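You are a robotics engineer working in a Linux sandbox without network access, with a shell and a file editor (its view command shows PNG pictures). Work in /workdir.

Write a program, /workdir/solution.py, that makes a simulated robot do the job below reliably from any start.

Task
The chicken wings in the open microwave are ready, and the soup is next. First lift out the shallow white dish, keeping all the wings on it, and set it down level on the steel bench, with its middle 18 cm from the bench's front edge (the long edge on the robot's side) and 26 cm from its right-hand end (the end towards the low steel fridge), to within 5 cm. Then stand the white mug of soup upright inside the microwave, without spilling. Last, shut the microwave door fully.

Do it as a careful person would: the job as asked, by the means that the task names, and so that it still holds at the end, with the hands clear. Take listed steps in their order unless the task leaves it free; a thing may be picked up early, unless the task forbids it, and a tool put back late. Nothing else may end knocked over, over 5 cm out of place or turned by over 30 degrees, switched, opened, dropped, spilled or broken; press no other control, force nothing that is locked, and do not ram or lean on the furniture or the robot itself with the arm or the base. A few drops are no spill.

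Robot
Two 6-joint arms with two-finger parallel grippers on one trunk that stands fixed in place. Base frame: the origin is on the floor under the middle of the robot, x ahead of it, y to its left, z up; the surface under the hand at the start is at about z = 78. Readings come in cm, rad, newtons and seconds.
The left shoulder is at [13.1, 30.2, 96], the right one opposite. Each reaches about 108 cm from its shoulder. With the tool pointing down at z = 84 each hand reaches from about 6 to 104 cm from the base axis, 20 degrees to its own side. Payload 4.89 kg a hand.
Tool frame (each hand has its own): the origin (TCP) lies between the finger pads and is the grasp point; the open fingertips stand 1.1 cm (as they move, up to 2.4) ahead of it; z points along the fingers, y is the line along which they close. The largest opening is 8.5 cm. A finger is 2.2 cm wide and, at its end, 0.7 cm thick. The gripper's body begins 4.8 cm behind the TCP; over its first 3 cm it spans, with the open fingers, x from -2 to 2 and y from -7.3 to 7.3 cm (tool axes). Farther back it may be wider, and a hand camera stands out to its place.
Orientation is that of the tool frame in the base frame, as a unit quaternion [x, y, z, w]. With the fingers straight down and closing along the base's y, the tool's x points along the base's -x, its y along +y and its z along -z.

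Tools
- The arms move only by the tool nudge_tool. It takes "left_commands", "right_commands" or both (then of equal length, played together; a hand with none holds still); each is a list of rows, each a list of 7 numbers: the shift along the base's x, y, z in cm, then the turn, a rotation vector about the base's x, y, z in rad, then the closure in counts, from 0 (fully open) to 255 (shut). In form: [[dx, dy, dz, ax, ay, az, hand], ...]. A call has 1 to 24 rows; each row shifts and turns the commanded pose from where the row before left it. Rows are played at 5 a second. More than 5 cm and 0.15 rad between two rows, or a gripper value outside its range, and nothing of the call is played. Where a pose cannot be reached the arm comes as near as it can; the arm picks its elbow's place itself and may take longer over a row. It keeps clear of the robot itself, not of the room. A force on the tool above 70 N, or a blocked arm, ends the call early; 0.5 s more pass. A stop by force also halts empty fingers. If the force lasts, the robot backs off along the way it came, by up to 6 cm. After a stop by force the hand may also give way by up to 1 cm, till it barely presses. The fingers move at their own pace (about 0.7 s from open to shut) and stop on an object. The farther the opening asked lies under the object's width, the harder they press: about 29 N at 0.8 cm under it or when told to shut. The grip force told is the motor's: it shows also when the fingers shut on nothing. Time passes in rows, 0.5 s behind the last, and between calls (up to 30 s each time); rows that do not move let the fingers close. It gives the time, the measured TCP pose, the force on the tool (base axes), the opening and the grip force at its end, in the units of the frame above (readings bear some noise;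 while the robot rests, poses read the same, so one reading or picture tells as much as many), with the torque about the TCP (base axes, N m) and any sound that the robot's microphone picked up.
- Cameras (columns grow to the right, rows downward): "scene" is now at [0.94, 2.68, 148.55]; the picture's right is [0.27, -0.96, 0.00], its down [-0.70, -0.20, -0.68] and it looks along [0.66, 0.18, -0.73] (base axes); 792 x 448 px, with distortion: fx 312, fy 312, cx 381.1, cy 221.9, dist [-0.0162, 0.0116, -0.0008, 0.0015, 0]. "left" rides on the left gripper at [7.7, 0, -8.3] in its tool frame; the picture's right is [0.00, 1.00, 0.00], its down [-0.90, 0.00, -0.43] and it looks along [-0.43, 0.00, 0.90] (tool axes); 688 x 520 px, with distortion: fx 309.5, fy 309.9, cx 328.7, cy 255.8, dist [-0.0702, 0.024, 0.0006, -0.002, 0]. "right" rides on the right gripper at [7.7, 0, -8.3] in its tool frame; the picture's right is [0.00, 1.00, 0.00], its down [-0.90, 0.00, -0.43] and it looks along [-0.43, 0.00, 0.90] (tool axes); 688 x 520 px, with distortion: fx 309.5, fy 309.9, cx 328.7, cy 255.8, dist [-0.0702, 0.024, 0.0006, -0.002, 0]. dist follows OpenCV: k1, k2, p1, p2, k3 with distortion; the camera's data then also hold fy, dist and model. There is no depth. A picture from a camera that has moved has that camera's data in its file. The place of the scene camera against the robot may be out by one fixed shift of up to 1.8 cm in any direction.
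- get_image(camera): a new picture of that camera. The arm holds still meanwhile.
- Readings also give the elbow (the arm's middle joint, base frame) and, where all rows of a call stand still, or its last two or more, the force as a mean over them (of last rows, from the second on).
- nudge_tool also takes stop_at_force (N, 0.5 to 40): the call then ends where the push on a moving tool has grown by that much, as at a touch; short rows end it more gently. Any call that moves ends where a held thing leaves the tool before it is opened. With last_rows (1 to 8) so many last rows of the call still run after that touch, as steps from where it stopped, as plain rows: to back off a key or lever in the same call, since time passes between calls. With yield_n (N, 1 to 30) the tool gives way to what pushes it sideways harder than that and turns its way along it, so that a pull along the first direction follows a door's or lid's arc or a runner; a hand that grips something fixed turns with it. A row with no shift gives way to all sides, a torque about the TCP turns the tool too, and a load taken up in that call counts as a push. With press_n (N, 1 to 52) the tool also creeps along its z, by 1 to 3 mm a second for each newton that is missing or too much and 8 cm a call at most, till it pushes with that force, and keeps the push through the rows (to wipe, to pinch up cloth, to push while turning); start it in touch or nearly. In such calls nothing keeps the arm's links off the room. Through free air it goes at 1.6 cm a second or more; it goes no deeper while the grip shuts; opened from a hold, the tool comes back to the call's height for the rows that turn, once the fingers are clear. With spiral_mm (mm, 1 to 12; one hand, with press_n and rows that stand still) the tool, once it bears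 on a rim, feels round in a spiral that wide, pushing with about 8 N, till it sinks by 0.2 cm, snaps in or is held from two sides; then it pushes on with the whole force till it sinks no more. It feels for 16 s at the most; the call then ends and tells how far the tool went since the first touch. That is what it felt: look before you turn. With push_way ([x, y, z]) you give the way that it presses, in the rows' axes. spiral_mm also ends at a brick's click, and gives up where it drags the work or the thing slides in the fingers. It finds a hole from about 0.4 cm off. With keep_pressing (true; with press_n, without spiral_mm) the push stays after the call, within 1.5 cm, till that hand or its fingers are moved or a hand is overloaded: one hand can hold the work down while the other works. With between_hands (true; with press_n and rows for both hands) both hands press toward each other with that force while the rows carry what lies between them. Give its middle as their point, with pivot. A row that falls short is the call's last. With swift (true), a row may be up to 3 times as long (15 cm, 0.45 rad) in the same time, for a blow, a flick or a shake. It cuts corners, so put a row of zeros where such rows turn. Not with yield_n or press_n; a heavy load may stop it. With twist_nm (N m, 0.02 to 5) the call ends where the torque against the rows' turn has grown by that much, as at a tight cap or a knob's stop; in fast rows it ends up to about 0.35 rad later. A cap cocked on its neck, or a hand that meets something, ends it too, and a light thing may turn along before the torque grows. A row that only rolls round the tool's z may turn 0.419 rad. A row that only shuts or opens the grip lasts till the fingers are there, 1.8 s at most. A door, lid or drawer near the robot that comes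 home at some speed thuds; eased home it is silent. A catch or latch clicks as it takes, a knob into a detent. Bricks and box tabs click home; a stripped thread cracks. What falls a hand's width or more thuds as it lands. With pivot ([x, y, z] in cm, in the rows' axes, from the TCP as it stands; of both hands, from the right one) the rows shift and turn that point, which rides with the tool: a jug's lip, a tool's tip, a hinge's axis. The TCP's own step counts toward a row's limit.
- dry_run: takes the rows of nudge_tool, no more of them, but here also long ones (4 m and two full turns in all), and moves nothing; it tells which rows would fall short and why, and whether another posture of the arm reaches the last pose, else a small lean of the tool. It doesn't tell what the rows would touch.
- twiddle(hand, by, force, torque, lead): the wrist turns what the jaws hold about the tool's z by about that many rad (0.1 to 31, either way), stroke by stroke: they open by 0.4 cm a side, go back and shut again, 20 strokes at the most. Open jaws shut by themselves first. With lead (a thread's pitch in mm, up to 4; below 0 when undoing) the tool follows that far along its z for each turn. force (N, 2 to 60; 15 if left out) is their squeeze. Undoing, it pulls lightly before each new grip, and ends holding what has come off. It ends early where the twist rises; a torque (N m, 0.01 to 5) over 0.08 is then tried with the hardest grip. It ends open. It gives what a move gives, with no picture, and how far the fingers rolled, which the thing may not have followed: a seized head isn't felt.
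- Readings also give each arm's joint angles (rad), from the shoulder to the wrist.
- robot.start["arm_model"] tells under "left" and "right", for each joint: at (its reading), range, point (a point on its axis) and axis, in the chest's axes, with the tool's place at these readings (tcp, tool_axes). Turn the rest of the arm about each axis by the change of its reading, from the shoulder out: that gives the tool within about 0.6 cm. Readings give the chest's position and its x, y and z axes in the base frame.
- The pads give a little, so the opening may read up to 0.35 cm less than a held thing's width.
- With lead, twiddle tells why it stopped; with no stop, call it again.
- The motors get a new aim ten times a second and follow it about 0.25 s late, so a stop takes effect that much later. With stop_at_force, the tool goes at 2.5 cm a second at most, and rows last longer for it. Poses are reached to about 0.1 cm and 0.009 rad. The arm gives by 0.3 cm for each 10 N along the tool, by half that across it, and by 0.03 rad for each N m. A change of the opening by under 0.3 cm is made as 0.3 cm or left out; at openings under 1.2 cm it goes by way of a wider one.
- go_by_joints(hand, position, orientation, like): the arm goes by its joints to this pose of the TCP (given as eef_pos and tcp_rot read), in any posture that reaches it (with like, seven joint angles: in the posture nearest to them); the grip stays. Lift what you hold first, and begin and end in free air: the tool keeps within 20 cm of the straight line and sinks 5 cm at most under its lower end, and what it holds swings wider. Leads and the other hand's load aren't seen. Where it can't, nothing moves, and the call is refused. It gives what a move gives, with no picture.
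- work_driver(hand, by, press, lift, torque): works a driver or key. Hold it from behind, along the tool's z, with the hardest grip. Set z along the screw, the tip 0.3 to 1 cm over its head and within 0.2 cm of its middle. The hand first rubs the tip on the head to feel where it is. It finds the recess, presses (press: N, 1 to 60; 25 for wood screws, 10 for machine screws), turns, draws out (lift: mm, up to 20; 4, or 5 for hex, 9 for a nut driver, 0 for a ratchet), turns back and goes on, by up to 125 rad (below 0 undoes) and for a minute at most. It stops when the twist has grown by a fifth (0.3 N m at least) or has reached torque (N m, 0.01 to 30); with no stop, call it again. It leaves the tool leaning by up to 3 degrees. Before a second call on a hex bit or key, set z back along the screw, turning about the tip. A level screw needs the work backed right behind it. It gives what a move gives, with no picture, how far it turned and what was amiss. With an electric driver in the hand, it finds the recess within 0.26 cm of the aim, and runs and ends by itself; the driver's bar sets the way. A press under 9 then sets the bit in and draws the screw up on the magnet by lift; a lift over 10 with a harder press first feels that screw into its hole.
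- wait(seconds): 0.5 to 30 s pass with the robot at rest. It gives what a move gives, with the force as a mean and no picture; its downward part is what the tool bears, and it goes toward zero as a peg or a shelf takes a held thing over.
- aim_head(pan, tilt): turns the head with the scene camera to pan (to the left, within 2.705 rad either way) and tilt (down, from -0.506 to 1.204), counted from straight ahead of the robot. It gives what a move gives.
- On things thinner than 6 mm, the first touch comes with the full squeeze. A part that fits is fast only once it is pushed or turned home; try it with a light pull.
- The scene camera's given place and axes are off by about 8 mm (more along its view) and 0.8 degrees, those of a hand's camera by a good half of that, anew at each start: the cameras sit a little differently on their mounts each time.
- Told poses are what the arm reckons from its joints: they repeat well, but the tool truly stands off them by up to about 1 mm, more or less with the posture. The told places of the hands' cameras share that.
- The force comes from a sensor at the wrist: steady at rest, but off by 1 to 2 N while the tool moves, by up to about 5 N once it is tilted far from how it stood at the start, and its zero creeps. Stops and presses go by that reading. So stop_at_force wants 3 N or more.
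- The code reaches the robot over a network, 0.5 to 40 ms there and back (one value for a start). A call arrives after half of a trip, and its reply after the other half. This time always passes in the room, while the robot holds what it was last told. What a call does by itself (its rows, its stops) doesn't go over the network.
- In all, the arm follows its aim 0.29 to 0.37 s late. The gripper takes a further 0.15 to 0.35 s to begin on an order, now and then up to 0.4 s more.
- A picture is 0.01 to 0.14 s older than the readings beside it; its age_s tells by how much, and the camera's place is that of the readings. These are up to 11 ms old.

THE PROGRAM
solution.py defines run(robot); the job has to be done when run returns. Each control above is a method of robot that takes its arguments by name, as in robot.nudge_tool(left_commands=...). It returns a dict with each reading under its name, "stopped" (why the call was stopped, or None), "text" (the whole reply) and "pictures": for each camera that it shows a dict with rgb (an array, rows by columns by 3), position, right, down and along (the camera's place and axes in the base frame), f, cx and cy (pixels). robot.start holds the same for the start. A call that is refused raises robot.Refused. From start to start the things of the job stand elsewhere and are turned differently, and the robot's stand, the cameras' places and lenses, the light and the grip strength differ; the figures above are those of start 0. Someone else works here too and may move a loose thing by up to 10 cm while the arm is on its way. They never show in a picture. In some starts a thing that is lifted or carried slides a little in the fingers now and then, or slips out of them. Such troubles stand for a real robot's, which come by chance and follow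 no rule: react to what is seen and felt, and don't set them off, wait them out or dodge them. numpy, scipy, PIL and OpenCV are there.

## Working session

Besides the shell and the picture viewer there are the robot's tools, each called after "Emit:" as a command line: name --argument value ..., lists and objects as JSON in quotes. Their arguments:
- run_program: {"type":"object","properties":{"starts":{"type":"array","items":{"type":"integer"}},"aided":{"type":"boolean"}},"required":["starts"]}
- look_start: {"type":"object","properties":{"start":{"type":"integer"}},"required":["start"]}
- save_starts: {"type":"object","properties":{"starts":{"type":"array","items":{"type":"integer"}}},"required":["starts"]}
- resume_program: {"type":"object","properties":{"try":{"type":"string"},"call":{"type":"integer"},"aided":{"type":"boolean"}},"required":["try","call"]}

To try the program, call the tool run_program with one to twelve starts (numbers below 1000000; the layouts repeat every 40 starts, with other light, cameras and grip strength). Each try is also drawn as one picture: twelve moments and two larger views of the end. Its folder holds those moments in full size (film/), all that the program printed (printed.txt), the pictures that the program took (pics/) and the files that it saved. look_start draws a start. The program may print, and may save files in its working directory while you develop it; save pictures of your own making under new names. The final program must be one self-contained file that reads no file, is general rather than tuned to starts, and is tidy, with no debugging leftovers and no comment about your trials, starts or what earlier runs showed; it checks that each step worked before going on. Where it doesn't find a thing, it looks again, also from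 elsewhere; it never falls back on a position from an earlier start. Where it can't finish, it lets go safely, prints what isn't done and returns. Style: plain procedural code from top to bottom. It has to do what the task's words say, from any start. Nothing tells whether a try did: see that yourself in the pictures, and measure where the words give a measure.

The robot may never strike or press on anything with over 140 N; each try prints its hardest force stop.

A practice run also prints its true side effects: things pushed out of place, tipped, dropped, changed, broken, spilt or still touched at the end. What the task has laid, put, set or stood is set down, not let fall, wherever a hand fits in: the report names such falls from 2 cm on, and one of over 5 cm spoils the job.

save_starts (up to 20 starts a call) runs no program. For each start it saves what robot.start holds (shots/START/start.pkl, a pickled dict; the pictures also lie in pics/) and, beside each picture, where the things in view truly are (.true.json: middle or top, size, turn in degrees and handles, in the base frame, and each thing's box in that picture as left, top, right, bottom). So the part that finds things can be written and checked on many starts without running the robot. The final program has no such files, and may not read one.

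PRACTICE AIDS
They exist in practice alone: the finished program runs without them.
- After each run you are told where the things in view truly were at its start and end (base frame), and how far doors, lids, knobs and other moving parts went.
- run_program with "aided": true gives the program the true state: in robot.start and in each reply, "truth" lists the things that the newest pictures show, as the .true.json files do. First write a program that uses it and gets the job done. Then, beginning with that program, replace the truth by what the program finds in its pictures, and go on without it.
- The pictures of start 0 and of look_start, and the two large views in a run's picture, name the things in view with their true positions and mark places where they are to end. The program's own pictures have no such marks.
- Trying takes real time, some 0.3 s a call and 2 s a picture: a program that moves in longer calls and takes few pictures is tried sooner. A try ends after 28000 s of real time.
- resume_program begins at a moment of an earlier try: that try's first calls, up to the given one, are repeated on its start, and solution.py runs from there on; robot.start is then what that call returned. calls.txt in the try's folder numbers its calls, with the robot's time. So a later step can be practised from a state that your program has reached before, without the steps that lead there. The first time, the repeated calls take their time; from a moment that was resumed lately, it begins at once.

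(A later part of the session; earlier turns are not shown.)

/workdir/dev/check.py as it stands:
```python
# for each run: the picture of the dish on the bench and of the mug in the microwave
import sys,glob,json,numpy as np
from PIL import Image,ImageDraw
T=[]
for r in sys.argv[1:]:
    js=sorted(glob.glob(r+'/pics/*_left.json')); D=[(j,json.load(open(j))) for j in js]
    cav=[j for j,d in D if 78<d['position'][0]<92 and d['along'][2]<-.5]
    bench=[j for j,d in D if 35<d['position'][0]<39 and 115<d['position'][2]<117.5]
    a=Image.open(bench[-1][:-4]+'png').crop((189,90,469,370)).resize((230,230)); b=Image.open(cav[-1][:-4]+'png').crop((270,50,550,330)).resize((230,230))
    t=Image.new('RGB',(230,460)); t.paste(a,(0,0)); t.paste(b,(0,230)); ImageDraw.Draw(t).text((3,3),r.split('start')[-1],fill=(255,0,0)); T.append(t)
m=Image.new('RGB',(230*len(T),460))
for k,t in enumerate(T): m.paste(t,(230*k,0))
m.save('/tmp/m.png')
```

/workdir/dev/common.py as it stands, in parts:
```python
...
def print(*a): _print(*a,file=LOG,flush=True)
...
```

```bash
cd /workdir; sed -n 1,420p solution.py
```

```text
"""Wings out of the microwave and onto the bench, soup in, door shut.

Lengths are in cm, angles in degrees. The left arm does the work. Its tool is aimed by
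(azimuth, pitch, roll): pitch 0 is level and 90 straight down; at roll 0 the hand camera is
under the fingers, at 90 on their left and at -90 on their right.
"""
from types import SimpleNamespace

import cv2
import numpy as np
from scipy.ndimage import map_coordinates
from scipy.optimize import least_squares
from scipy.spatial.transform import Rotation

UP = np.array([0.0, 0.0, 1.0])
BENCH_Z = 78.0
GOAL_FROM_FRONT, GOAL_FROM_END = 18.0, 26.0
OPEN = 8.5

# Sizes of the things. The microwave's frame stands at the middle of the front edge of its
# floor, with x into the cavity, y to the left and z up.
DISH_RADIUS, DISH_HEIGHT, DISH_WALL_SLOPE = 11.2, 2.7, 62.0
MUG_RADIUS, MUG_HEIGHT = 3.9, 9.5
CAVITY_Y = (-18.4, 17.9)
PANEL_X, PANEL_Y, PANEL_Z = -2.6, (-32.5, -24.6), (-0.5, 26.5)
HINGE, DOOR_FACE, DOOR_WIDTH, DOOR_Z = (-1.6, 20.05), -1.5, 43.0, (-4.9, 30.3)


class Unfinished(Exception):
    """A step failed for good."""


# ------------------------------------------------------------------ geometry

def heading(azimuth):
    return np.array([np.cos(np.radians(azimuth)), np.sin(np.radians(azimuth)), 0.0])


def bearing(vector):
    return np.degrees(np.arctan2(vector[1], vector[0]))


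def wrap(angle):
    return (angle + 180) % 360 - 180


def at_height(point, z):
    return np.array([point[0], point[1], z])


def apart(a, b):
    return np.hypot(a[0] - b[0], a[1] - b[1])


def from_frame(frame, points):
    """Base coordinates of points given in a frame (x, y, z, yaw)."""
    return points @ np.array([heading(frame[3]), heading(frame[3] + 90), UP]) + frame[:3]


def into_frame(frame, points):
    return from_frame([0, 0, 0, -frame[3]], points - frame[:3])


def tool_turn(aim):
    return Rotation.from_euler("ZYZ", [aim[0], 90 + aim[1], aim[2]], degrees=True)


def pointing(aim):
    return tool_turn(aim).apply(UP)


def finger_reach(opening):
    """How far the fingertips stand ahead of the TCP: they swing on links 5.7 cm long."""
    return np.sqrt(5.7 ** 2 - (opening / 2 - 0.55) ** 2) - 3.27


# ------------------------------------------------------------------ moving

def tcp(rig):
    return np.array(rig.now["left_eef_pos"])


def attitude(rig):
    return Rotation.from_quat(rig.now["left_tcp_rot"])


def lift_force(rig):
    return -rig.now["left_ft_force"][2]


def slipped(rig):
    """The last move ended because the thing in the hand left the fingers."""
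    return "left the tool" in str(rig.now["stopped"])


def play(rig, path, **guard):
    """Run through (place, aim, opening) poses, one a row. Returns why it stopped, or None."""
    place, turn, rows = tcp(rig), attitude(rig), []
    for next_place, aim, opening in path:
        next_turn = tool_turn(aim)
        change = [*(next_place - place), *(next_turn * turn.inv()).as_rotvec()]
        rows.append([*map(float, change), round(255 * (1 - opening / OPEN))])
        place, turn = next_place, next_turn
    rig.now = rig.robot.nudge_tool(left_commands=rows, **guard)
    rig.clicked |= "click" in str(rig.now.get("heard"))
    _, rig.aim, rig.opening = path[-1]
    if slipped(rig):
        rig.taken_at = None
    if rig.now["stopped"]:
        rig.aim = min((aim for _, aim, _ in path),
                      key=lambda aim: (tool_turn(aim) * attitude(rig).inv()).magnitude())
    return rig.now["stopped"]


def glide(rig, place, aim=None, opening=None, step=4.0, bend=0.0):
    """Go to a pose with a soft start and stop, by about step cm a row at most, on a line whose
    middle is shifted by bend. True if it got there."""
    start, start_aim = tcp(rig), np.array(rig.aim, float)
    swing = np.zeros(3) if aim is None else np.array(aim) - start_aim
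    opening = rig.opening if opening is None else opening
    rows = 1.5 * max(np.linalg.norm(place - start) / step,
                     (np.linalg.norm(swing[:2]) + abs(swing[2])) / min(8.0, 4 * step), 1.0)
    legs = int(np.ceil(rows / 24))
    share = np.linspace(0, 1, int(np.ceil(rows / legs)) + 1)[1:]
    for leg in range(legs):
        path = [(start + s * (place - start + 4 * (1 - s) * bend), start_aim + s * swing, opening)
                for s in (leg + share ** 2 * (3 - 2 * share)) / legs]
        if play(rig, path):
            return False
    return np.linalg.norm(tcp(rig) - place) < 1.0


def move(rig, *pose, **manner):
    """A glide that has to succeed. Only a slip may cut it short: the caller sees to that."""
    if not glide(rig, *pose, **manner) and not slipped(rig):
        raise Unfinished(rig.now["stopped"] or "a pose is out of the arm's reach")


def feel(rig, place, force, step=0.3):
    """Creep along a line to a place. True if something was touched on the way."""
    start = tcp(rig)
    count = max(1, int(np.ceil(np.linalg.norm(place - start) / step)))
    path = [(start + (place - start) * (k + 1) / count, rig.aim, rig.opening)
            for k in range(count)]
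    return any(play(rig, path[k:k + 24], stop_at_force=force) for k in range(0, count, 24))


def set_fingers(rig, opening):
    """Open or shut the fingers where they are, and return the width they come to."""
    rig.opening = opening
    row = [0, 0, 0, 0, 0, 0, round(255 * (1 - opening / OPEN))]
    rig.now = rig.robot.nudge_tool(left_commands=[row] * 4)
    return rig.now["left_gripper_width"]


def arm_plane(rig, wrist):
    """Azimuth of the upright plane in which the arm folds, 13.4 cm to the left of its wrist."""
    aside = np.arcsin(min(1.0, 13.4 / apart(wrist, rig.shoulder)))
    return bearing(wrist - rig.shoulder) + np.degrees(aside)


def flip_wrist(rig, oven):
    """Change between the two postures of the wrist, in the free air to the right of the door.
    In the flipped one its joints lie above a level tool instead of hanging under it."""
    wrist = from_frame(oven, [-50, -22, 22])
    side = np.sign(rig.now["left_joint angles"][5])
    before, after = [(arm_plane(rig, wrist) - 90, 25 * s, 0) for s in (side, -side)]
    move(rig, wrist + 24.2 * pointing(before), before)
    joints = list(rig.now["left_joint angles"])
    joints[5] *= -1
    rig.now = rig.robot.go_by_joints(hand="left", like=joints,
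                                     position=(wrist + 24.2 * pointing(after)).tolist(),
                                     orientation=tool_turn(after).as_quat().tolist())
    if rig.now["stopped"] or rig.now["left_joint angles"][5] * side > 0:
        raise Unfinished("the wrist did not flip")
    rig.aim = after


def park_right_arm(rig):
    shift = np.array([42.0, -45.0, 125.0]) - rig.now["right_eef_pos"]
    count = int(np.linalg.norm(shift) / 4) + 1
    row = [*(shift / count).tolist(), 0, 0, 0, 0]
    rig.now = rig.robot.nudge_tool(right_commands=[row] * count)
    if rig.now["stopped"]:
        raise Unfinished("the right arm could not get out of the way")


# ------------------------------------------------------------------ seeing

def look(rig):
    """A picture from the left hand's camera, with the camera's place put right."""
    view = SimpleNamespace(**rig.robot.get_image(camera="left")["pictures"]["left"])
    view.position = view.position + attitude(rig).apply(rig.mount)
    view.axes = np.array([view.right, view.down, view.along])
    colour = cv2.GaussianBlur(np.float32(view.rgb), (0, 0), 0.8) / 255 + 0.03
    view.light = colour.mean(axis=2)
    cast = np.median(colour / view.light[..., None], axis=(0, 1))
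    view.red, view.green, view.blue = np.moveaxis(colour / cast, 2, 0)
    return view


def project(view, points):
    x, y, z = np.moveaxis((points - view.position) @ view.axes.T, -1, 0)
    x, y = x / np.maximum(z, 0.1), y / np.maximum(z, 0.1)
    k1, k2, p1, p2, k3 = view.dist
    r2 = x * x + y * y
    radial = 1 + r2 * (k1 + r2 * (k2 + r2 * k3))
    x, y = (x * radial + 2 * p1 * x * y + p2 * (r2 + 2 * x * x),
            y * radial + 2 * p2 * x * y + p1 * (r2 + 2 * y * y))
    return np.stack([view.f * x + view.cx, view.fy * y + view.cy], axis=-1)


def sight_lines(view, pixels):
    lens = np.array([[view.f, 0, view.cx], [0, view.fy, view.cy], [0, 0, 1]])
    flat = cv2.undistortPoints(np.float64(pixels).reshape(-1, 1, 2), lens, np.float64(view.dist))
    return cv2.convertPointsToHomogeneous(flat)[:, 0] @ view.axes


def sample(image, pixels):
    """The image between its pixels; NaN outside it."""
    return map_coordinates(image, [pixels[..., 1], pixels[..., 0]], order=1, cval=np.nan)


def strokes(*corners, spacing=0.5):
    """A line through the corners as short strokes: an array of (start, end) pairs."""
    runs = [np.linspace(a, b, 2 + int(np.linalg.norm(np.subtract(b, a)) / spacing))
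            for a, b in zip(corners, corners[1:])]
    return np.concatenate([np.stack([run[:-1], run[1:]], axis=1) for run in runs])


def ring(radius, height):
    points = np.array([radius * heading(azimuth) + height * UP for azimuth in range(0, 361, 4)])
    return np.stack([points[:-1], points[1:]], axis=1)


def in_picture(view, outline):
    """The middles of an outline's strokes in the picture, and the normals to their left."""
    start, end = np.moveaxis(project(view, outline), -2, 0)
    normal = (end - start)[..., ::-1] * [1, -1]
    return (start + end) / 2, normal / (np.linalg.norm(normal, axis=-1, keepdims=True) + 1e-9)


def step_across(image, middle, normal):
    """By how much the image is higher on the normal's side."""
    return np.nan_to_num(sample(image, middle + normal) - sample(image, middle - normal))


def fit_outline(view, parts, place, guess, reaches, signed=True):
    """Move outlines till they lie on edges. Parts are (outline, image) pairs, the image being
    higher to the outline's left; place(values, points) puts them in the room. Returns the
    values and the share of the strokes that met an edge."""
    outline = np.concatenate([part for part, _ in parts])

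    def misses(values):
        middle = in_picture(view, place(values, outline.reshape(-1, 3)).reshape(-1, 2, 3))[0]
        return np.sum((middle - edge) * normal, axis=1)[clear]

    for reach in reaches:
        offsets = np.arange(-reach, reach + 0.1, 0.2)[:, None, None]
        middle, normal = in_picture(view, place(guess, outline.reshape(-1, 3)).reshape(-1, 2, 3))
        cuts = np.cumsum([len(part) for part, _ in parts])[:-1]
        steps = np.hstack([step_across(image, m + offsets * n, n) for (_, image), m, n
                           in zip(parts, np.split(middle, cuts), np.split(normal, cuts))])
        steps = steps if signed else abs(steps)
        best = steps.argmax(axis=0)
        edge = middle + offsets[best, 0] * normal
        clear = (steps.max(axis=0) > 0.012) & (best > 0) & (best < len(offsets) - 1)
        if clear.mean() < 0.2:
            return guess, 0.0
        guess = least_squares(misses, guess, loss="cauchy", f_scale=reach / 4).x
    return guess, np.sum(abs(misses(guess)) < 1) / len(outline)


def find_mount_error(rig, view):
    """How far the camera sits off its nominal place, in the tool's axes, or None. It follows
    from where the dark tips of the open fingers show against the wall."""
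    edges = np.array([[(0.93, 4.36, 1.03), (0.93, 4.9, 1.03)],
                      [(-0.8, 4.26, 1.1), (0.8, 4.26, 1.1)],
                      [(-1.1, 4.26, -2.2), (-1.1, 4.26, 0.7)]])
    finger = np.concatenate([strokes(*edge, spacing=0.08) for edge in edges])
    fingers = np.concatenate([finger, finger[:, ::-1] * [1, -1, 1]])
    error, share = fit_outline(
        view, [(fingers, view.light)],
        lambda error, points: tcp(rig) + attitude(rig).apply(points - error),
        np.zeros(3), (30, 15, 7, 3, 2))
    return error if share > 0.55 else None


def find_panel(view):
    """The middle of the microwave's keypad, a blue patch round a green key, or None."""
    blue = np.uint8(view.blue > 1.45 * view.red)
    green = view.green > 1.25 * np.maximum(view.red, view.blue)
    blue = cv2.morphologyEx(blue | green, cv2.MORPH_CLOSE, np.ones((5, 5)))
    patches = cv2.findContours(blue, cv2.RETR_EXTERNAL, cv2.CHAIN_APPROX_NONE)[0]
    for patch in sorted(patches, key=cv2.contourArea, reverse=True)[:5]:
        inside = cv2.drawContours(np.zeros_like(blue), [patch], 0, 1, cv2.FILLED) > 0
        if inside.sum() > 1000 and 0.01 < green[inside].mean() < 0.1:
            lines = sight_lines(view, patch)
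            lines /= np.linalg.norm(lines[:, :2], axis=1, keepdims=True)
            distance = np.ptp(PANEL_Z) / np.ptp(lines[:, 2])
            return view.position + distance * (lines.min(axis=0) + lines.max(axis=0)) / 2
    return None


def find_oven(view):
    """The microwave's frame, from the outlines of its keypad and its lit cavity, or None."""
    panel = find_panel(view)
    if panel is None:
        return None
    (right, left), (low, high) = PANEL_Y, PANEL_Z
    keypad = np.concatenate([strokes((PANEL_X, *a), (PANEL_X, *b), spacing=0.3) for a, b in (
        [(left - 1, low), (right + 1, low)], [(right, low + 1), (right, high - 1)],
        [(right + 1, high), (left - 1, high)], [(left, high - 1), (left, low + 1)])])
    right, left = CAVITY_Y
    parts = [(keypad, view.blue - view.red),
             (strokes((0, left, 22), (0, left, 0), spacing=0.3), view.green),
             (strokes((0, left, 0), (0, right, 0), (0, right, 20)), 2 * view.red - 1.5 * view.blue)]
    middle = [PANEL_X, np.mean(PANEL_Y), np.mean(PANEL_Z)]
    guesses = [np.array([*(panel - from_frame([0, 0, 0, yaw], middle)), yaw, 0])
               for yaw in range(-12, 13, 3)]

    def place(values, points):
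        """The fifth value takes up the camera's error in roll."""
        return from_frame(values, Rotation.from_euler("x", values[4], degrees=True).apply(points))

    oven, share = max((fit_outline(view, parts, place, guess, (9, 5, 3, 2)) for guess in guesses),
                      key=lambda fit: fit[1])
    return oven[:4] if share > 0.6 else None


def door_frame(oven, angle):
    return np.array([*from_frame(oven, [*HINGE, 0]), oven[3] - angle])


def find_door_angle(view, oven):
    """How far the door stands open, from the outline of its black inside, or None."""
    (low, high), end = DOOR_Z, -DOOR_WIDTH
    face = strokes((0, -8, low), (0, end, low), (0, end, high), (0, -8, high))
    angles = np.arange(25.0, 110.0, 0.5)
    middle, normal = in_picture(view, np.array([from_frame(door_frame(oven, angle), face)
                                                for angle in angles]))
    votes = np.tanh(step_across(np.log(view.light), middle, 5 * normal)).mean(axis=1)
    return angles[votes.argmax()] if votes.max() > 0.45 else None


def find_bench(view):
    """A frame at the bench's front right corner, or None. The flat top shows brighter than the
    floor beside it and than its rounded front, which is 1 cm deep."""
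    front = strokes((1, 40, 0), (1, 1, 0), spacing=2)
    end = strokes((2, 0, 0), (25, 0, 0), spacing=1)
    below = at_height(view.position, BENCH_Z)
    corners = level_grid(below + [0, -30, 0], 24, 0.6).reshape(-1, 1, 1, 3)
    best, guess = 0.4, None
    for yaw in np.arange(-12.0, 13.0, 1.5):
        votes = 1
        for edge in (front, end):
            middle, normal = in_picture(view, corners + from_frame([0, 0, 0, yaw], edge))
            steps = step_across(view.light, middle, 3 * normal)
            votes = votes * np.maximum(np.tanh(steps / 0.1).mean(axis=1), 0)
        if votes.max() > best:
            best, guess = votes.max(), [*corners[votes.argmax(), 0, 0, :2], yaw]
    if guess is None:
        return None
    (x, y, yaw), share = fit_outline(
        view, [(front, view.light), (end, view.light)],
        lambda values, points: from_frame([*values[:2], BENCH_Z, values[2]], points),
        guess, (5, 3))
    return np.array([x, y, BENCH_Z, yaw]) if share > 0.6 else None


def level_grid(middle, half, cell):
    """Points that cover a level square."""
    steps = np.arange(-half, half + cell / 2, cell)
    return middle + np.stack(np.meshgrid(steps, steps, [0], indexing="ij"), axis=-1)[:, :, 0]


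def food_at(view, points):
    """Where the red-brown of the sauce or the soup shows."""
    return sample(view.red / view.green, project(view, points)) > 1.5


def food_patches(view, near, span, least, most):
    """The middles of the patches of food with an area between two limits, nearest first."""
    grid = level_grid(near, span, 0.3)
    food = cv2.morphologyEx(np.uint8(food_at(view, grid)), cv2.MORPH_OPEN, np.ones((3, 3)))
    count, labels = cv2.connectedComponents(cv2.dilate(food, np.ones((9, 9))))
    patches = [grid[(labels == k) & (food > 0)] for k in range(1, count)]
    return sorted((patch.mean(axis=0) for patch in patches if least < len(patch) * 0.09 < most),
                  key=lambda middle: apart(middle, near))


def find_rim(view, image, rim, near, span, least, signed=True):
    """The foot of a round thing that stands within span of a place, from its rim, or None.
    The rim has two edges and the camera errs, so the fit is begun at several heights."""
    def votes(feet):
        steps = step_across(image, *in_picture(view, feet[..., None, None, :] + rim))
        return np.tanh((steps if signed else abs(steps)) / 0.04).mean(axis=-1)

    grids = [level_grid(near + rise * UP, span, 0.2).reshape(-1, 3)
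             for rise in np.linspace(-0.6, 0.6, 7)]
    fits = [fit_outline(view, [(rim, image)], np.add, grid[votes(grid).argmax()], (4, 3, 2), signed)
            for grid in grids]
    foot, share = max(fits, key=lambda fit: votes(fit[0]) * fit[1])
    return foot if share > least and abs(foot[2] - near[2]) < 1.5 else None


def find_dish_rim(view, near, span, lamp_lit):
    """Under the microwave's lamp the rim is brighter than all round it; elsewhere the steel
    may outshine it."""
    rim = ring(DISH_RADIUS, DISH_HEIGHT - 0.25)
    return find_rim(view, view.blue, rim, near, span, 0.36 if lamp_lit else 0.5, signed=lamp_lit)


def find_mug_rim(view, near):
    """The inner edge of the rim shows best, against the dark inside."""
    return find_rim(view, -view.green, ring(MUG_RADIUS - 0.34, MUG_HEIGHT), near, 4, 0.7)


def find_dish(view, near, lamp_lit):
    for wings in food_patches(view, near + DISH_HEIGHT * UP, 25, 60, 400):
```

```bash
cd /workdir; sed -n 420,857p solution.py
```

```text
    for wings in food_patches(view, near + DISH_HEIGHT * UP, 25, 60, 400):
        dish = find_dish_rim(view, at_height(wings, near[2]), 4, lamp_lit)
        if dish is not None:
            return dish
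    return None


def find_mug(view, near, span):
    for soup in food_patches(view, near + 6.5 * UP, span, 3, 60):
        mug = find_mug_rim(view, at_height(soup, near[2]))
        if mug is not None:
            return mug
    return None


def find_gap(view, dish, wished):
    """The azimuth, near the wished one, along which a finger comes over the rim and meets the
    least of the wings."""
    azimuths = wished + np.arange(-30.0, 31.0)
    under_finger = level_grid(np.array([-8.0, 0, 2.3]), 2.4, 0.2).reshape(-1, 3)
    weight = np.exp(-(under_finger[:, 1] / 1.6) ** 2)
    met = [np.average(food_at(view, from_frame([*dish, azimuth], under_finger)), weights=weight)
           for azimuth in azimuths]
    return azimuths[np.argmin(met + 0.001 * abs(azimuths - wished))]


def find_handle(view, mug):
    """The azimuth at which both sides of the mug's handle show from above, or None."""
    bow = np.array([(4.8, 0, 8.1), (5.8, 0, 8.2), (6.8, 0, 7.5), (7.1, 0, 6.8)])
    sides = np.array([strokes(*(bow + [0, y, 0]), spacing=0.2) for y in (-0.6, 0.6)])
    middle, normal = in_picture(view, np.array([from_frame([*mug, azimuth], sides)
                                                for azimuth in range(360)]))
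    across = abs(step_across(view.light, middle, normal))
    along = abs(step_across(view.light, middle, normal[..., ::-1] * [1, -1]))
    plain = np.tanh(np.maximum(across - 2 * along, 0) / 0.05).mean(axis=2)
    votes = np.sqrt(plain.prod(axis=1))
    rivals = votes[abs(wrap(np.arange(360) - votes.argmax())) > 30]
    return votes.argmax() if votes.max() > max(0.15, 1.5 * rivals.max()) else None


def find_free_spot(view, oven):
    """A piece of bare steel before the microwave, as near as may be to its middle, or None."""
    smooth = [cv2.GaussianBlur(np.log(shade), (0, 0), 1.5) for shade in (view.red, view.blue)]
    sharp = np.max([abs(cv2.Laplacian(shade, -1, ksize=5)) for shade in smooth], axis=0)
    square = level_grid(np.zeros(3), 6, 0.25)
    disc = square[np.linalg.norm(square, axis=-1) < 6]
    wished = at_height(from_frame(oven, [-26.7, -10, 0]), BENCH_Z)
    for spot in sorted(level_grid(wished, 4, 2).reshape(-1, 3), key=lambda s: apart(s, wished)):
        if np.mean(sample(sharp, project(view, spot + disc)) < 1.1) > 0.99:
            return spot
    return None


# ------------------------------------------------------------------ looking

def look_for(rig, what, poses, finder):
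    """Look from one pose after the other till the finder returns something."""
    for place, aim in poses:
        if not glide(rig, place, aim, OPEN) and rig.now["stopped"]:
            raise Unfinished(rig.now["stopped"])
        found = finder(look(rig))
        if found is not None:
            return found
    raise Unfinished(f"could not see {what}")


def poses_at(frame, *poses):
    return [(from_frame(frame, place), (frame[3] + aim[0], *aim[1:])) for place, aim in poses]


def over_bench(oven):
    return poses_at(oven, ([-62, -19, 23], (0, 90, 0)), ([-57, -8, 28], (0, 90, 0)),
                    ([-60, -30, 28], (20, 85, 0)))


def into_cavity(oven):
    return poses_at(oven, ([-12, -6, 15], (12, 62, 90)), ([-14, -11, 17], (15, 55, 90)),
                    ([-11, -7, 18], (22, 66, 90)))


def survey(rig):
    """Returns the microwave's frame and the dish's place on the bench."""
    ahead = poses_at([*rig.shoulder, 0], ([48, -15, 19], (10, 12, 0)),
                     ([48, -5, 24], (20, 20, 0)), ([48, -30, 19], (-15, 12, 0)))
    oven = look_for(rig, "the microwave", ahead, find_oven)
    before = poses_at(oven, ([-42, -14, 19], (10, 12, 0)), ([-46, -18, 22], (12, 5, 0)),
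                      ([-40, -10, 24], (0, 10, 0)))
    rig.mount = look_for(rig, "the fingertips", before, lambda view: find_mount_error(rig, view))
    oven = look_for(rig, "the microwave", before, find_oven)
    bench = look_for(rig, "the bench's corner", over_bench(oven), find_bench)
    return oven, from_frame(bench, [GOAL_FROM_FRONT, GOAL_FROM_END, 0])


def look_at_dish_in_oven(rig, oven):
    """Returns the dish's foot and the azimuth along which a finger passes between the wings."""
    def finder(view):
        dish = find_dish(view, from_frame(oven, [10, 0, 0]), lamp_lit=True)
        return None if dish is None else (dish, find_gap(view, dish, oven[3] + 15))

    return look_for(rig, "the dish in the microwave", into_cavity(oven), finder)


def look_for_mug(rig, oven):
    middle = at_height(from_frame(oven, [-52, -3, 0]), BENCH_Z)
    return look_for(rig, "the mug", over_bench(oven), lambda view: find_mug(view, middle, 32))


def look_at_mug_from_above(rig, oven, mug):
    """Returns the mug's foot, the azimuth of its handle and an aim for a grasp beside it.
    From straight above, the handle stands out as a bar that points away from the mug's middle."""
    for swing in (-90, -60, -110, -75, -45, -90):
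        guess = look_for_mug(rig, oven) if mug is None else at_height(mug, BENCH_Z)
        aim = (arm_plane(rig, guess) + swing, 90, 0)
        move(rig, at_height(guess, BENCH_Z + 26) + 6 * heading(aim[0]), aim, OPEN)
        view = look(rig)
        mug = find_mug(view, at_height(guess, BENCH_Z), 16)
        handle = None if mug is None or apart(mug, guess) > 2.5 else find_handle(view, mug)
        if handle is None:
            continue
        plane = arm_plane(rig, mug)
        aim = (plane + np.clip(wrap(handle - plane), -160, 160), 90, 0)
        move(rig, mug + 16 * UP, aim)
        guess, mug = mug, find_mug(look(rig), mug, 16)
        if mug is not None and apart(mug, guess) < 1:
            return mug, handle, aim
    raise Unfinished("could not make out the mug and its handle")


# ------------------------------------------------------------------ the dish

def dish_is_at(rig, dish, lamp_lit):
    """A last look before the fingers go in: someone may have moved the dish meanwhile."""
    seen = find_dish_rim(look(rig), dish, 0.6, lamp_lit)
    return seen is not None and apart(seen, dish) < 1.5


def drag_dish_out(rig, oven, dish, gap, seen_twice):
    """Pinch the dish's wall and slide it till it overhangs the microwave's floor, with the gap
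    between the wings towards the hand. Returns the floor's height as felt, or None."""
    clear_of_door = np.clip(16 + 2 * into_frame(oven, dish)[1], 12, 28)
    aim = (oven[3] + clear_of_door, DISH_WALL_SLOPE, 90)
    pinch = 0.9 * UP - 10.05 * heading(aim[0]) - 2.4 * pointing(aim)
    move(rig, dish + pinch - 5 * pointing(aim), aim, 1.7)
    if not (seen_twice or dish_is_at(rig, dish, lamp_lit=True)):
        return None
    touched = feel(rig, dish + pinch + 1.5 * pointing(aim), 7)
    floor = tcp(rig)[2] - 2.85
    pinched = touched and abs(floor - dish[2]) < 1.2 and 0.15 < set_fingers(rig, 0) < 0.9
    if pinched:
        aim = (oven[3] + np.clip(clear_of_door + oven[3] + 15 - gap, 7, 37), *aim[1:])
        front = at_height(from_frame(oven, [5.2, -2.5, 0]), floor)
        move(rig, front - 10.9 * heading(aim[0]) + 3.05 * UP, aim, step=0.8)
    set_fingers(rig, 1.7)
    move(rig, tcp(rig) - 5 * pointing(aim))
    return floor if pinched else None


def clamp_dish(rig, dish, azimuth):
    """With the hand level, put one finger under the dish and one on its rim, and lift it."""
    grasp = dish + DISH_HEIGHT / 2 * UP - 9.3 * heading(azimuth)
    outside = grasp + 0.2 * UP - 6 * heading(azimuth)
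    move(rig, outside, (azimuth, 0, -90), 4.4)
    if not feel(rig, grasp + 0.2 * UP, 7, 0.4):
        move(rig, grasp)
        rig.empty = lift_force(rig)
        if abs(set_fingers(rig, DISH_HEIGHT - 0.45) - DISH_HEIGHT) < 0.25:
            lifted = glide(rig, grasp + 3 * UP, step=0.6)
            level = abs(rig.now["left_gripper_width"] - DISH_HEIGHT) < 0.2
            if lifted and level and lift_force(rig) - rig.empty > 4.5:
                rig.taken_at = grasp, rig.aim
                return True
            move(rig, grasp, step=0.6)
        set_fingers(rig, 4.4)
    move(rig, outside, step=1.0)
    return False


def carry_dish(rig, oven, goal):
    """Bring the dish over its place. False if it slipped out of the fingers on the way."""
    azimuth = bearing(goal - rig.shoulder) + 35.5
    over_goal = at_height(goal, tcp(rig)[2]) - 8.8 * heading(azimuth)
    glide(rig, over_goal, (azimuth, 4, -90), step=4.3, bend=3.5 * heading(oven[3] + 110))
    if slipped(rig) or lift_force(rig) - rig.empty < 2:
        rig.taken_at = None
        return False
    if apart(tcp(rig), over_goal) > 4:
        raise Unfinished("the dish could not be brought over its place")
    return True


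def shed_dish(rig):
    """Let the dish's near edge down on the lower finger. The dish would ride along on a fingertip
    that is drawn straight out, so the hand swings aside and the finger's flank sheds the rim."""
    azimuth = rig.aim[0]
    corner = tcp(rig) + tool_turn(rig.aim).apply([1, DISH_HEIGHT / 2, finger_reach(DISH_HEIGHT)])
    rig.taken_at = None
    # For the lower fingertip's corner: way back and height; then swing, pitch and opening.
    stages = [(0, corner[2] - BENCH_Z, 0, 13, DISH_HEIGHT), (0, 1.6, 0, 18, 7),
              (0.3, 1.2, 0, 28, OPEN), (0.9, 0.7, 15, 46, OPEN), (3.2, 0.6, 60, 53, OPEN)]
    for first, last, count in zip(stages, stages[1:], (13, 5, 9, 20)):
        path = []
        for back, height, swing, pitch, opening in np.linspace(first, last, count)[1:]:
            aim = (azimuth + swing, pitch, -90)
            tip = at_height(corner, BENCH_Z + height) - back * heading(azimuth)
            to_tip = tool_turn(aim).apply([1, opening / 2, finger_reach(opening)])
            path.append((tip - to_tip, aim, opening))
        if play(rig, path):
            if slipped(rig):
                return
            raise Unfinished("the hand was stopped while it let the dish down")


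def lay_dish_down(rig):
    """The gripper is too deep to reach the bench level, so the dish's far edge lands first."""
    azimuth = rig.aim[0]
    move(rig, at_height(tcp(rig), BENCH_Z + 7), (azimuth, 13, -90), step=1.5)
    if not slipped(rig):
        feel(rig, at_height(tcp(rig), BENCH_Z + 5.3), 5, 0.25)
    if not slipped(rig):
        shed_dish(rig)
    move(rig, tcp(rig) - 2.5 * heading(azimuth), step=0.8)
    move(rig, at_height(tcp(rig), BENCH_Z + 22), (azimuth, 46, -90), OPEN)


def take_dish_out(rig, oven, goal):
    floor = dish = None
    for _ in range(10):
        before, (dish, gap) = dish, look_at_dish_in_oven(rig, oven)
        seen_twice = before is not None and apart(before, dish) < 0.7
        if floor is None or into_frame(oven, dish)[0] > 6.2:
            floor = drag_dish_out(rig, oven, dish, gap, seen_twice)
            if floor and rig.spot is None and apart(look_for_mug(rig, oven), goal) < 22:
                stage_mug(rig, oven)
            continue
        dish = at_height(dish, floor)
        azimuth = np.clip(gap, oven[3] + 12, oven[3] + 22)
        flip_wrist(rig, oven)
        move(rig, from_frame(oven, [-30, -14, 15]), (oven[3] + 10, 0, -90))
        move(rig, dish + 14 * UP - 23 * heading(azimuth), (azimuth, 0, -90), OPEN)
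        still_there = seen_twice or dish_is_at(rig, dish, lamp_lit=False)
        if still_there and clamp_dish(rig, dish, azimuth) and carry_dish(rig, oven, goal):
            lay_dish_down(rig)
            flip_wrist(rig, oven)
            return
        move(rig, from_frame(oven, [-30, -14, 15]), (oven[3] + 10, 0, -90))
        flip_wrist(rig, oven)
    raise Unfinished("found no firm hold on the dish")


def settle_dish(rig, goal):
    """Look at the dish on the bench, and push it to its place if it stands off."""
    above = poses_at([*goal, 0], ([2, 0, 30], (0, 90, 0)), ([8, 8, 36], (0, 90, 0)))
    for _ in range(3):
        dish = look_for(rig, "the dish on the bench", above,
                        lambda view: find_dish(view, goal, lamp_lit=False))
        if apart(dish, goal) < 3:
            return
        way = bearing(goal - dish)
        start = dish - (DISH_RADIUS + 3) * heading(way) + 3.4 * UP
        move(rig, start + 12 * UP, (wrap(2 * way + 180) / 2, 90, 0), 0)
        if not feel(rig, start, 7, 0.5):
            feel(rig, goal - (DISH_RADIUS + 0.7) * heading(way) + 3.4 * UP, 12)
        move(rig, tcp(rig) - heading(way) + 12 * UP)
    raise Unfinished("the dish is not at its place")


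# ------------------------------------------------------------------ the mug

def mug_hangs(rig):
    """The fingers are on the mug and bear its weight."""
    return (abs(rig.now["left_gripper_width"] - 2 * MUG_RADIUS) < 0.5
            and lift_force(rig) - rig.empty > 2.5)


def mug_is_lost(rig):
    return slipped(rig) or rig.now["left_gripper_width"] < MUG_RADIUS


def grasp_mug(rig, middle, aim):
    """Lower the open fingers round the mug, shut them and lift. True if the mug came along.
    The fingers have little room, so if one meets the rim they try a bit to either side."""
    for aside in (0, 0.4, -0.4):
        grasp = middle + aside * heading(aim[0] + 90)
        move(rig, grasp + 6.5 * UP, aim, OPEN)
        if feel(rig, grasp, 7, 0.5):
            continue
        rig.empty = lift_force(rig)
        if abs(set_fingers(rig, 0) - 2 * MUG_RADIUS) < 0.5:
            rig.taken_at = grasp, aim
            return carry_mug(rig, grasp + 2.2 * UP, step=0.8)
        set_fingers(rig, OPEN)
        break
    move(rig, at_height(tcp(rig), BENCH_Z + 20), step=2)
    return False


def carry_mug(rig, place, aim=None, step=2.2):
    """Carry the mug low over the bench. If it has slipped down, leave it there: False."""
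    if glide(rig, place, aim, step=step) and mug_hangs(rig):
        return True
    stand_mug(rig, BENCH_Z + 5)
    move(rig, at_height(tcp(rig), BENCH_Z + 20), step=2)
    return False


def stand_mug(rig, lowest):
    """Lower the mug till it stands, with the TCP no lower than given, and let go."""
    if not mug_is_lost(rig) and not feel(rig, at_height(tcp(rig), lowest), 7):
        raise Unfinished("felt nothing under the mug")
    set_fingers(rig, OPEN)
    rig.taken_at = None


def stage_mug(rig, oven, mug=None):
    """Take the mug from above and stand it before the microwave, its handle pointing in."""
    if rig.spot is None:
        poses = poses_at(oven, ([-38, -12, 16], (0, 80, 0)), ([-44, -18, 20], (10, 75, 0)))
        rig.spot = look_for(rig, "a free spot before the microwave", poses,
                            lambda view: find_free_spot(view, oven))
    for _ in range(8):
        mug, handle, aim = look_at_mug_from_above(rig, oven, mug)
        if not grasp_mug(rig, mug + 6.5 * UP, aim):
            continue
        turned = (oven[3] + 17 - wrap(handle - aim[0]), 90, 0)
        start, end = into_frame(oven, np.array([tcp(rig), at_height(rig.spot, tcp(rig)[2])]))
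        corner = np.array([max(start[0], -58), end[1], end[2]])
        legs = np.linspace(corner, end, 2 + int(abs(end[0] - corner[0]) / 12))
        if all(carry_mug(rig, from_frame(oven, leg), turned) for leg in legs):
            stand_mug(rig, BENCH_Z + 5)
            move(rig, at_height(tcp(rig), BENCH_Z + 20), step=2)
            return
        mug = tcp(rig)
    raise Unfinished("found no firm hold on the mug")


def put_mug_in(rig, oven):
    """Take the waiting mug from the side, raise it and stand it in the cavity."""
    aim = (oven[3] + 17, 30, 0)
    inside = from_frame(oven, [9.5, -2.5, 0])
    for attempt in range(8):
        if attempt or rig.spot is None:
            stage_mug(rig, oven)
        move(rig, rig.spot + 19 * UP, (aim[0], 60, 0), OPEN)
        mug = find_mug(look(rig), rig.spot, 10)
        if mug is None or apart(mug, rig.spot) > 2:
            continue
        if not grasp_mug(rig, mug + 6.8 * UP - 0.3 * heading(aim[0]), aim):
            continue
        move(rig, inside + 11.5 * UP - 28 * heading(oven[3] + 12), step=2.6)
        if mug_is_lost(rig):
            rig.taken_at = None
            move(rig, tcp(rig) + 12 * UP, step=2)
            continue
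        move(rig, inside + 9.3 * UP, step=2.6)
        stand_mug(rig, inside[2] + 5.8)
        move(rig, tcp(rig) - 9 * heading(aim[0]), step=1.2)
        move(rig, from_frame(oven, [-14, -8, 18]))
        look_for(rig, "the mug upright in the microwave", into_cavity(oven),
                 lambda view: find_mug_rim(view, inside))
        return
    raise Unfinished("found no firm hold on the mug")


# ------------------------------------------------------------------ the door

def door_pose(oven, angle, clearance):
    """The pose with the shut fingertips just off the door's outer face, above its handle."""
    aim = (oven[3] - 0.55 * angle, 45, 0)
    tips = from_frame(door_frame(oven, angle), [DOOR_FACE - clearance, -35, 25.7])
    return tips - 2.4 * pointing(aim), aim, 0


def shut_door(rig, oven):
    poses = poses_at(oven, ([-46, -6, 20], (28, 28, 0)), ([-50, -12, 26], (20, 30, 0)))
    angle = look_for(rig, "the door", poses, lambda view: find_door_angle(view, oven))
    place, aim, _ = door_pose(oven, angle, 6)
    move(rig, from_frame(oven, [-48, -8, 40]), (oven[3], 60, 0), 0)
    move(rig, place + 14 * UP, aim)
    move(rig, place)
    move(rig, *door_pose(oven, angle, 0.3), step=1.0)
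    rig.clicked = False
    arc = [door_pose(oven, a, 0.3) for a in np.append(np.arange(angle, 6, -2.0), 6)]
    for k in range(0, len(arc), 24):
        if play(rig, arc[k:k + 24]):
            raise Unfinished("the door is blocked")
    shut = door_pose(oven, 0, 0)[0]
    for force in (20, 30):
        touched = feel(rig, shut + 2 * heading(oven[3]), force, 0.2)
        home = rig.clicked or (touched and (shut - tcp(rig)) @ heading(oven[3]) < 1.2)
        if home:
            break
    move(rig, tcp(rig) - 15 * heading(oven[3]))
    if not home:
        raise Unfinished("the door did not come home")


# ------------------------------------------------------------------ the job

def let_go(rig):
    """Put back whatever is held where it was taken, and draw the hand away."""
    if rig.taken_at is not None:
        place, aim = rig.taken_at
        height = max(tcp(rig)[2], place[2] + 2.2)
        move(rig, at_height(tcp(rig), height), step=2)
        move(rig, at_height(place, height), aim, step=2)
        feel(rig, place, 7)
        set_fingers(rig, OPEN)
    glide(rig, tcp(rig) - 8 * pointing(rig.aim), step=1.0)


def run(robot):
    shoulder = np.add(robot.start["chest position"], robot.start["arm_model"]["left"]["point"][0])
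    rig = SimpleNamespace(
        robot=robot, shoulder=shoulder,
        now=robot.start,                # the latest readings
        aim=(0, 90, 0), opening=OPEN,   # what the hand was last told
        mount=np.zeros(3),              # the hand camera's shift from its nominal place
        taken_at=None,                  # the pose at which the thing in the hand was taken
        empty=0.0,                      # the lifting force read with an empty hand
        spot=None,                      # where the mug waits before the microwave
        clicked=False)                  # whether a latch was heard
    to_do = ["set the dish on the bench", "stand the mug in the microwave", "shut the door"]
    try:
        park_right_arm(rig)
        oven, goal = survey(rig)
        take_dish_out(rig, oven, goal)
        settle_dish(rig, goal)
        to_do.pop(0)
        put_mug_in(rig, oven)
        to_do.pop(0)
        shut_door(rig, oven)
        print("Done: the dish is on the bench, the mug is in the microwave, the door is shut.")
    except (Unfinished, robot.Refused) as trouble:
        print(f"Stopped: {trouble}. Not done: {', '.join(to_do)}.")
        try:
            let_go(rig)
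        except (Unfinished, robot.Refused) as trouble:
            print(f"Could not let go properly: {trouble}.")
```

```bash
cd /workdir; python3 dev/check.py runs/036_start22[5-9] runs/036_start230 && cp /tmp/m.png /tmp/m1.png; python3 dev/check.py runs/036_start23[1-6] && cp /tmp/m.png /tmp/m2.png; python3 -c "
from PIL import Image
a=Image.open('/tmp/m1.png');b=Image.open('/tmp/m2.png')
m=Image.new('RGB',(a.width,a.height*2));m.paste(a,(0,0));m.paste(b,(0,a.height));m.save('/tmp/m.png')"; cat runs/036_start235/printed.txt; cut -c1-200 runs/036_start235/calls.txt | sed -n 55,115p
```

```text
Done: the dish is on the bench, the mug is in the microwave, the door is shut.
55 132.5 s get_image
56 136.3 s nudge_tool
57 136.3 s get_image
58 137.6 s nudge_tool
59 140.9 s nudge_tool
60 143.3 s nudge_tool
61 145.5 s nudge_tool
62 146.6 s nudge_tool
63 148.4 s nudge_tool
64 150.8 s nudge_tool
65 154.3 s nudge_tool
66 154.3 s get_image
67 158.1 s nudge_tool
68 158.1 s get_image
69 159.4 s nudge_tool
70 162.8 s nudge_tool
71 164.7 s nudge_tool
72 166.3 s nudge_tool
73 168.7 s nudge_tool
74 169.7 s nudge_tool
75 171.6 s nudge_tool
76 174.0 s nudge_tool
77 178.6 s nudge_tool
78 178.6 s get_image
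79 183.6 s nudge_tool
80 183.6 s get_image
81 185.0 s nudge_tool
82 188.2 s nudge_tool
83 190.2 s nudge_tool
84 191.8 s nudge_tool
85 192.9 s nudge_tool
86 195.1 s nudge_tool
87 197.3 s nudge_tool
88 199.5 s nudge_tool
89 201.9 s nudge_tool
90 203.7 s nudge_tool
91 206.3 s nudge_tool
92 208.2 s nudge_tool
93 208.2 s get_image
94 210.4 s nudge_tool
95 213.9 s nudge_tool
96 215.7 s nudge_tool
97 217.1 s nudge_tool
98 220.3 s nudge_tool
99 224.3 s nudge_tool
100 226.9 s nudge_tool
101 228.7 s nudge_tool
102 231.7 s nudge_tool
103 233.7 s nudge_tool
104 238.9 s nudge_tool
105 238.9 s get_image
106 244.8 s nudge_tool
107 244.8 s get_image
108 247.0 s nudge_tool
109 250.4 s nudge_tool
110 252.3 s nudge_tool
111 254.7 s nudge_tool
112 260.1 s nudge_tool
113 264.1 s nudge_tool
114 269.0 s nudge_tool
115 270.8 s nudge_tool
```

View /tmp/m.png

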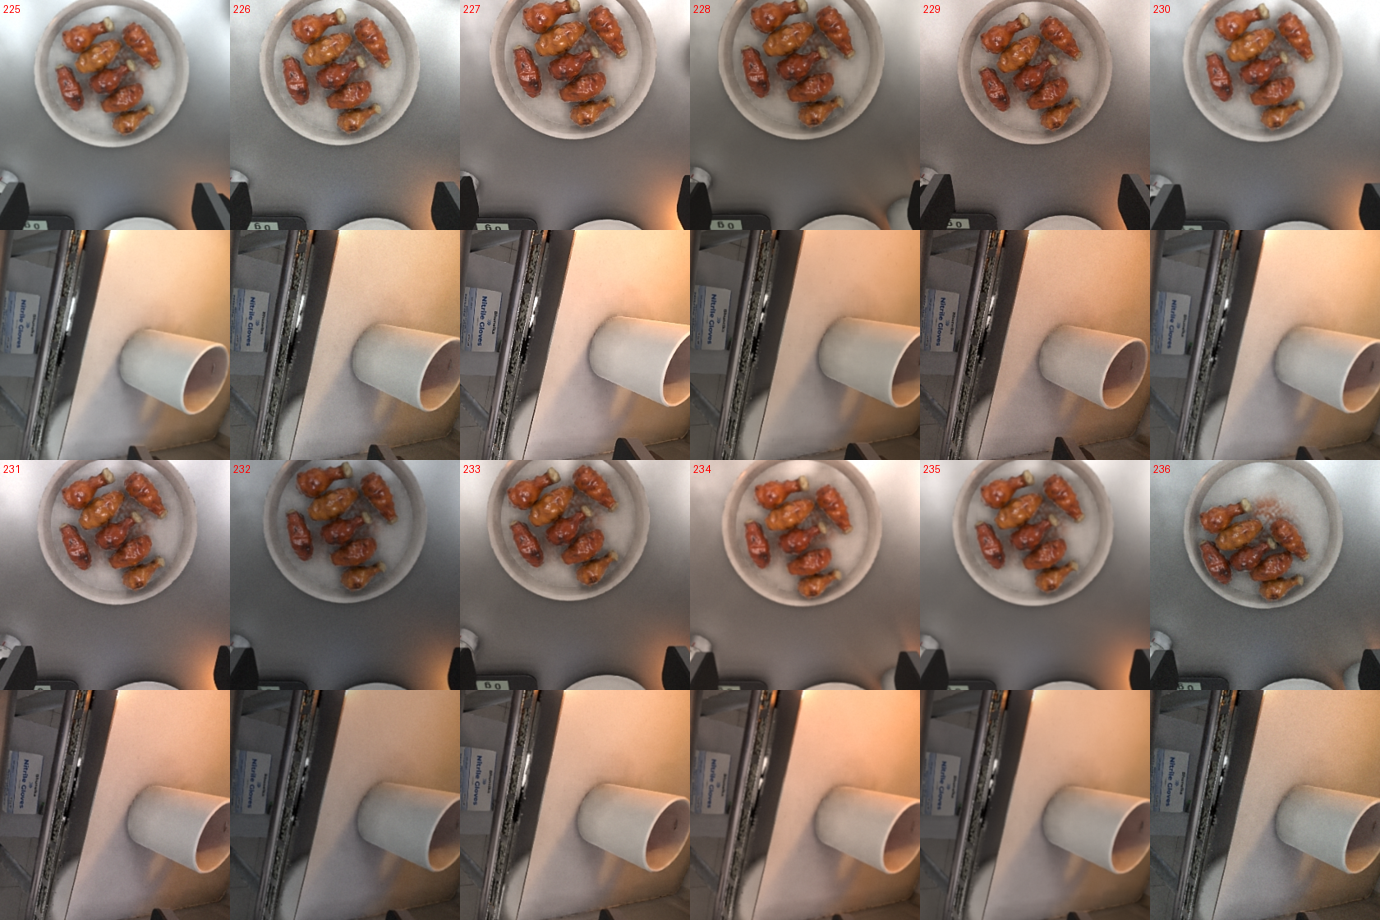

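```bash
cd /workdir; ls runs/036_start236 runs/036_start236/film runs/036_start236/pics | head -90; cut -c1-200 runs/036_start236/calls.txt | sed -n 1,56p; echo; cut -c1-200 runs/036_start234/calls.txt | sed -n 25,56p
```

```text
runs/036_start236:
calls.txt
film
film.png
pics
printed.txt
solution.py

runs/036_start236/film:
00_0s.png
01_20s.png
02_32s.png
03_52s.png
04_67s.png
05_89s.png
06_101s.png
07_129s.png
08_147s.png
09_178s.png
10_198s.png
11_236s.png

runs/036_start236/pics:
000_left.json
000_left.png
000_right.json
000_right.png
000_scene.json
000_scene.png
004_left.json
004_left.png
006_left.json
006_left.png
008_left.json
008_left.png
011_left.json
011_left.png
014_left.json
014_left.png
016_left.json
016_left.png
027_left.json
027_left.png
030_left.json
030_left.png
032_left.json
032_left.png
035_left.json
035_left.png
039_left.json
039_left.png
056_left.json
056_left.png
066_left.json
066_left.png
091_left.json
091_left.png
093_left.json
093_left.png
108_left.json
108_left.png
111_left.json
111_left.png
1 2.9 s nudge_tool
2 6.5 s nudge_tool
3 6.5 s get_image
4 8.2 s nudge_tool
5 8.2 s get_image
6 9.3 s nudge_tool
7 9.3 s get_image
8 13.4 s nudge_tool
9 13.4 s get_image
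10 19.9 s nudge_tool
11 19.9 s get_image
12 22.1 s nudge_tool
13 22.1 s get_image
14 26.7 s nudge_tool
15 28.6 s nudge_tool
16 31.8 s nudge_tool
17 33.7 s nudge_tool
18 34.7 s nudge_tool
19 38.0 s nudge_tool
20 41.2 s nudge_tool
21 41.2 s get_image
22 44.2 s nudge_tool
23 44.2 s get_image
24 46.9 s nudge_tool
25 46.9 s get_image
26 51.7 s nudge_tool
27 51.7 s get_image
28 55.9 s nudge_tool
29 59.8 s nudge_tool
30 59.8 s get_image
31 61.2 s nudge_tool
32 64.5 s nudge_tool
33 66.5 s nudge_tool
34 68.2 s nudge_tool
35 70.6 s nudge_tool
36 72.8 s nudge_tool
37 75.1 s nudge_tool
38 77.3 s nudge_tool
39 79.6 s nudge_tool
40 81.5 s nudge_tool
41 84.1 s nudge_tool
42 89.4 s nudge_tool
43 89.4 s get_image
44 94.6 s nudge_tool
45 99.5 s nudge_tool
46 101.3 s go_by_joints
47 105.9 s nudge_tool
48 110.6 s nudge_tool
49 112.4 s nudge_tool
50 112.4 s get_image
51 114.4 s nudge_tool
52 118.0 s nudge_tool
53 119.1 s nudge_tool
54 121.1 s nudge_tool
55 123.4 s nudge_tool
56 128.7 s nudge_tool

25 47.6 s get_image
26 52.2 s nudge_tool
27 52.2 s get_image
28 56.6 s nudge_tool
29 56.7 s get_image
30 58.1 s nudge_tool
31 61.6 s nudge_tool
32 63.5 s nudge_tool
33 65.2 s nudge_tool
34 66.8 s nudge_tool
35 68.9 s nudge_tool
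36 71.0 s nudge_tool
37 73.1 s nudge_tool
38 75.3 s nudge_tool
39 77.2 s nudge_tool
40 79.9 s nudge_tool
41 85.2 s nudge_tool
42 85.2 s get_image
43 90.5 s nudge_tool
44 95.4 s nudge_tool
45 97.2 s go_by_joints
46 101.9 s nudge_tool
47 106.6 s nudge_tool
48 108.5 s nudge_tool
49 108.5 s get_image
50 110.5 s nudge_tool
51 114.2 s nudge_tool
52 115.3 s nudge_tool
53 117.8 s nudge_tool
54 120.0 s nudge_tool
55 125.5 s nudge_tool
56 129.9 s nudge_tool
```

```bash
cd /workdir; cat dev/build.sh dev/res.sh dev/lg.sh dev/final.sh; ls dev
```

```text
#!/bin/bash
cd /workdir; { cat dev/p1_head.py; echo; cat dev/p2[a-e]_*.py; echo; cat dev/p3_steps.py dev/logger.py; } > solution.py; python3 -m py_compile solution.py && echo built
#!/bin/bash
# res.sh BODYFILE : build a solution that runs BODY(rig) from a resumed state
cd /workdir; { cat dev/p1_head.py; echo; cat dev/p2[a-e]_*.py; echo; cat dev/p3_steps.py; cat $1; cat dev/logger.py; } > solution.py; python3 -m py_compile solution.py && echo built
#!/bin/bash
# lg.sh RUN [grep pattern]
sed -E 's/, /,/g; s/stopped in row [0-9]+( \(left hand\))?: //; s/the force on the tool changed by as much as was asked[^ ]*.{0,40} (dish|mug)/force \1/; s/the force on the tool changed.*/force/; s/  +/ /g; s/^([0-9]+) (move|feel|set_fingers)\/([a-z_]+)/\1 \2:\3/; s/move://' runs/$1/log.txt | grep -E "${2:-.}"
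#!/bin/bash
cd /workdir; { cat dev/p1_head.py; echo; echo; cat dev/p2[a-e]_*.py; echo; echo; cat dev/p3_steps.py; } | grep -v DBG | python3 -c "
import sys,re
s=re.sub(r'\n{4,}','\n\n\n',sys.stdin.read()).rstrip()+'\n'; open('solution.py','w').write(s)"; python3 -m py_compile solution.py && echo built final; awk 'length>100{print FILENAME": "FNR": "length}' solution.py; python3 -m pyflakes solution.py 2>&1 | head
base.py
build.sh
cam.py
check.py
common.py
e1.py
e2.py
e3.py
e4.py
e5.py
e6.py
final.sh
full_aided.py
kin.py
lg.sh
logger.py
mont.py
off.py
offp.py
p1_head.py
p2a_see.py
p2b_cal.py
p2c_room.py
p2d_things.py
p2e_looks.py
p3_steps.py
pp.py
reg_rim.py
res.sh
shim.py
slides.py
solution_v2.py
stats.py
views.py
wings.py
x1.py
```

```bash
cd /workdir; cut -c1-200 runs/036_start236/calls.txt | sed -n 50,72p; echo; cut -c1-200 runs/036_start234/calls.txt | sed -n 49,70p; python3 -c "
from PIL import Image
import glob
fs=['runs/036_start236/film/06_101s.png','runs/036_start236/film/07_129s.png','runs/036_start236/film/08_147s.png']
print([Image.open(f).size for f in fs])
ps=['runs/036_start236/pics/%s_left.png'%n for n in ('014','016','027','039','056','066','091')]
m=Image.new('RGB',(344*4,260*2))
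for k,p in enumerate(ps): m.paste(Image.open(p).resize((344,260)),(344*(k%4),260*(k//4)))
m.save('/tmp/a.png')
"
```

```text
50 112.4 s get_image
51 114.4 s nudge_tool
52 118.0 s nudge_tool
53 119.1 s nudge_tool
54 121.1 s nudge_tool
55 123.4 s nudge_tool
56 128.7 s nudge_tool
57 133.0 s nudge_tool
58 135.7 s nudge_tool
59 138.7 s nudge_tool
60 140.2 s nudge_tool
61 142.4 s nudge_tool
62 146.9 s nudge_tool
63 148.5 s nudge_tool
64 151.6 s nudge_tool
65 156.2 s nudge_tool
66 160.9 s nudge_tool
67 162.7 s go_by_joints
68 168.1 s nudge_tool
69 168.1 s get_image
70 171.9 s nudge_tool
71 171.9 s get_image
72 174.2 s nudge_tool

49 108.5 s get_image
50 110.5 s nudge_tool
51 114.2 s nudge_tool
52 115.3 s nudge_tool
53 117.8 s nudge_tool
54 120.0 s nudge_tool
55 125.5 s nudge_tool
56 129.9 s nudge_tool
57 132.0 s nudge_tool
58 135.1 s nudge_tool
59 137.2 s nudge_tool
60 139.5 s nudge_tool
61 144.0 s nudge_tool
62 145.6 s nudge_tool
63 148.7 s nudge_tool
64 153.4 s nudge_tool
65 158.1 s nudge_tool
66 159.9 s go_by_joints
67 163.2 s nudge_tool
68 166.5 s nudge_tool
69 166.5 s get_image
70 170.3 s nudge_tool
[(640, 400), (640, 400), (640, 400)]
```

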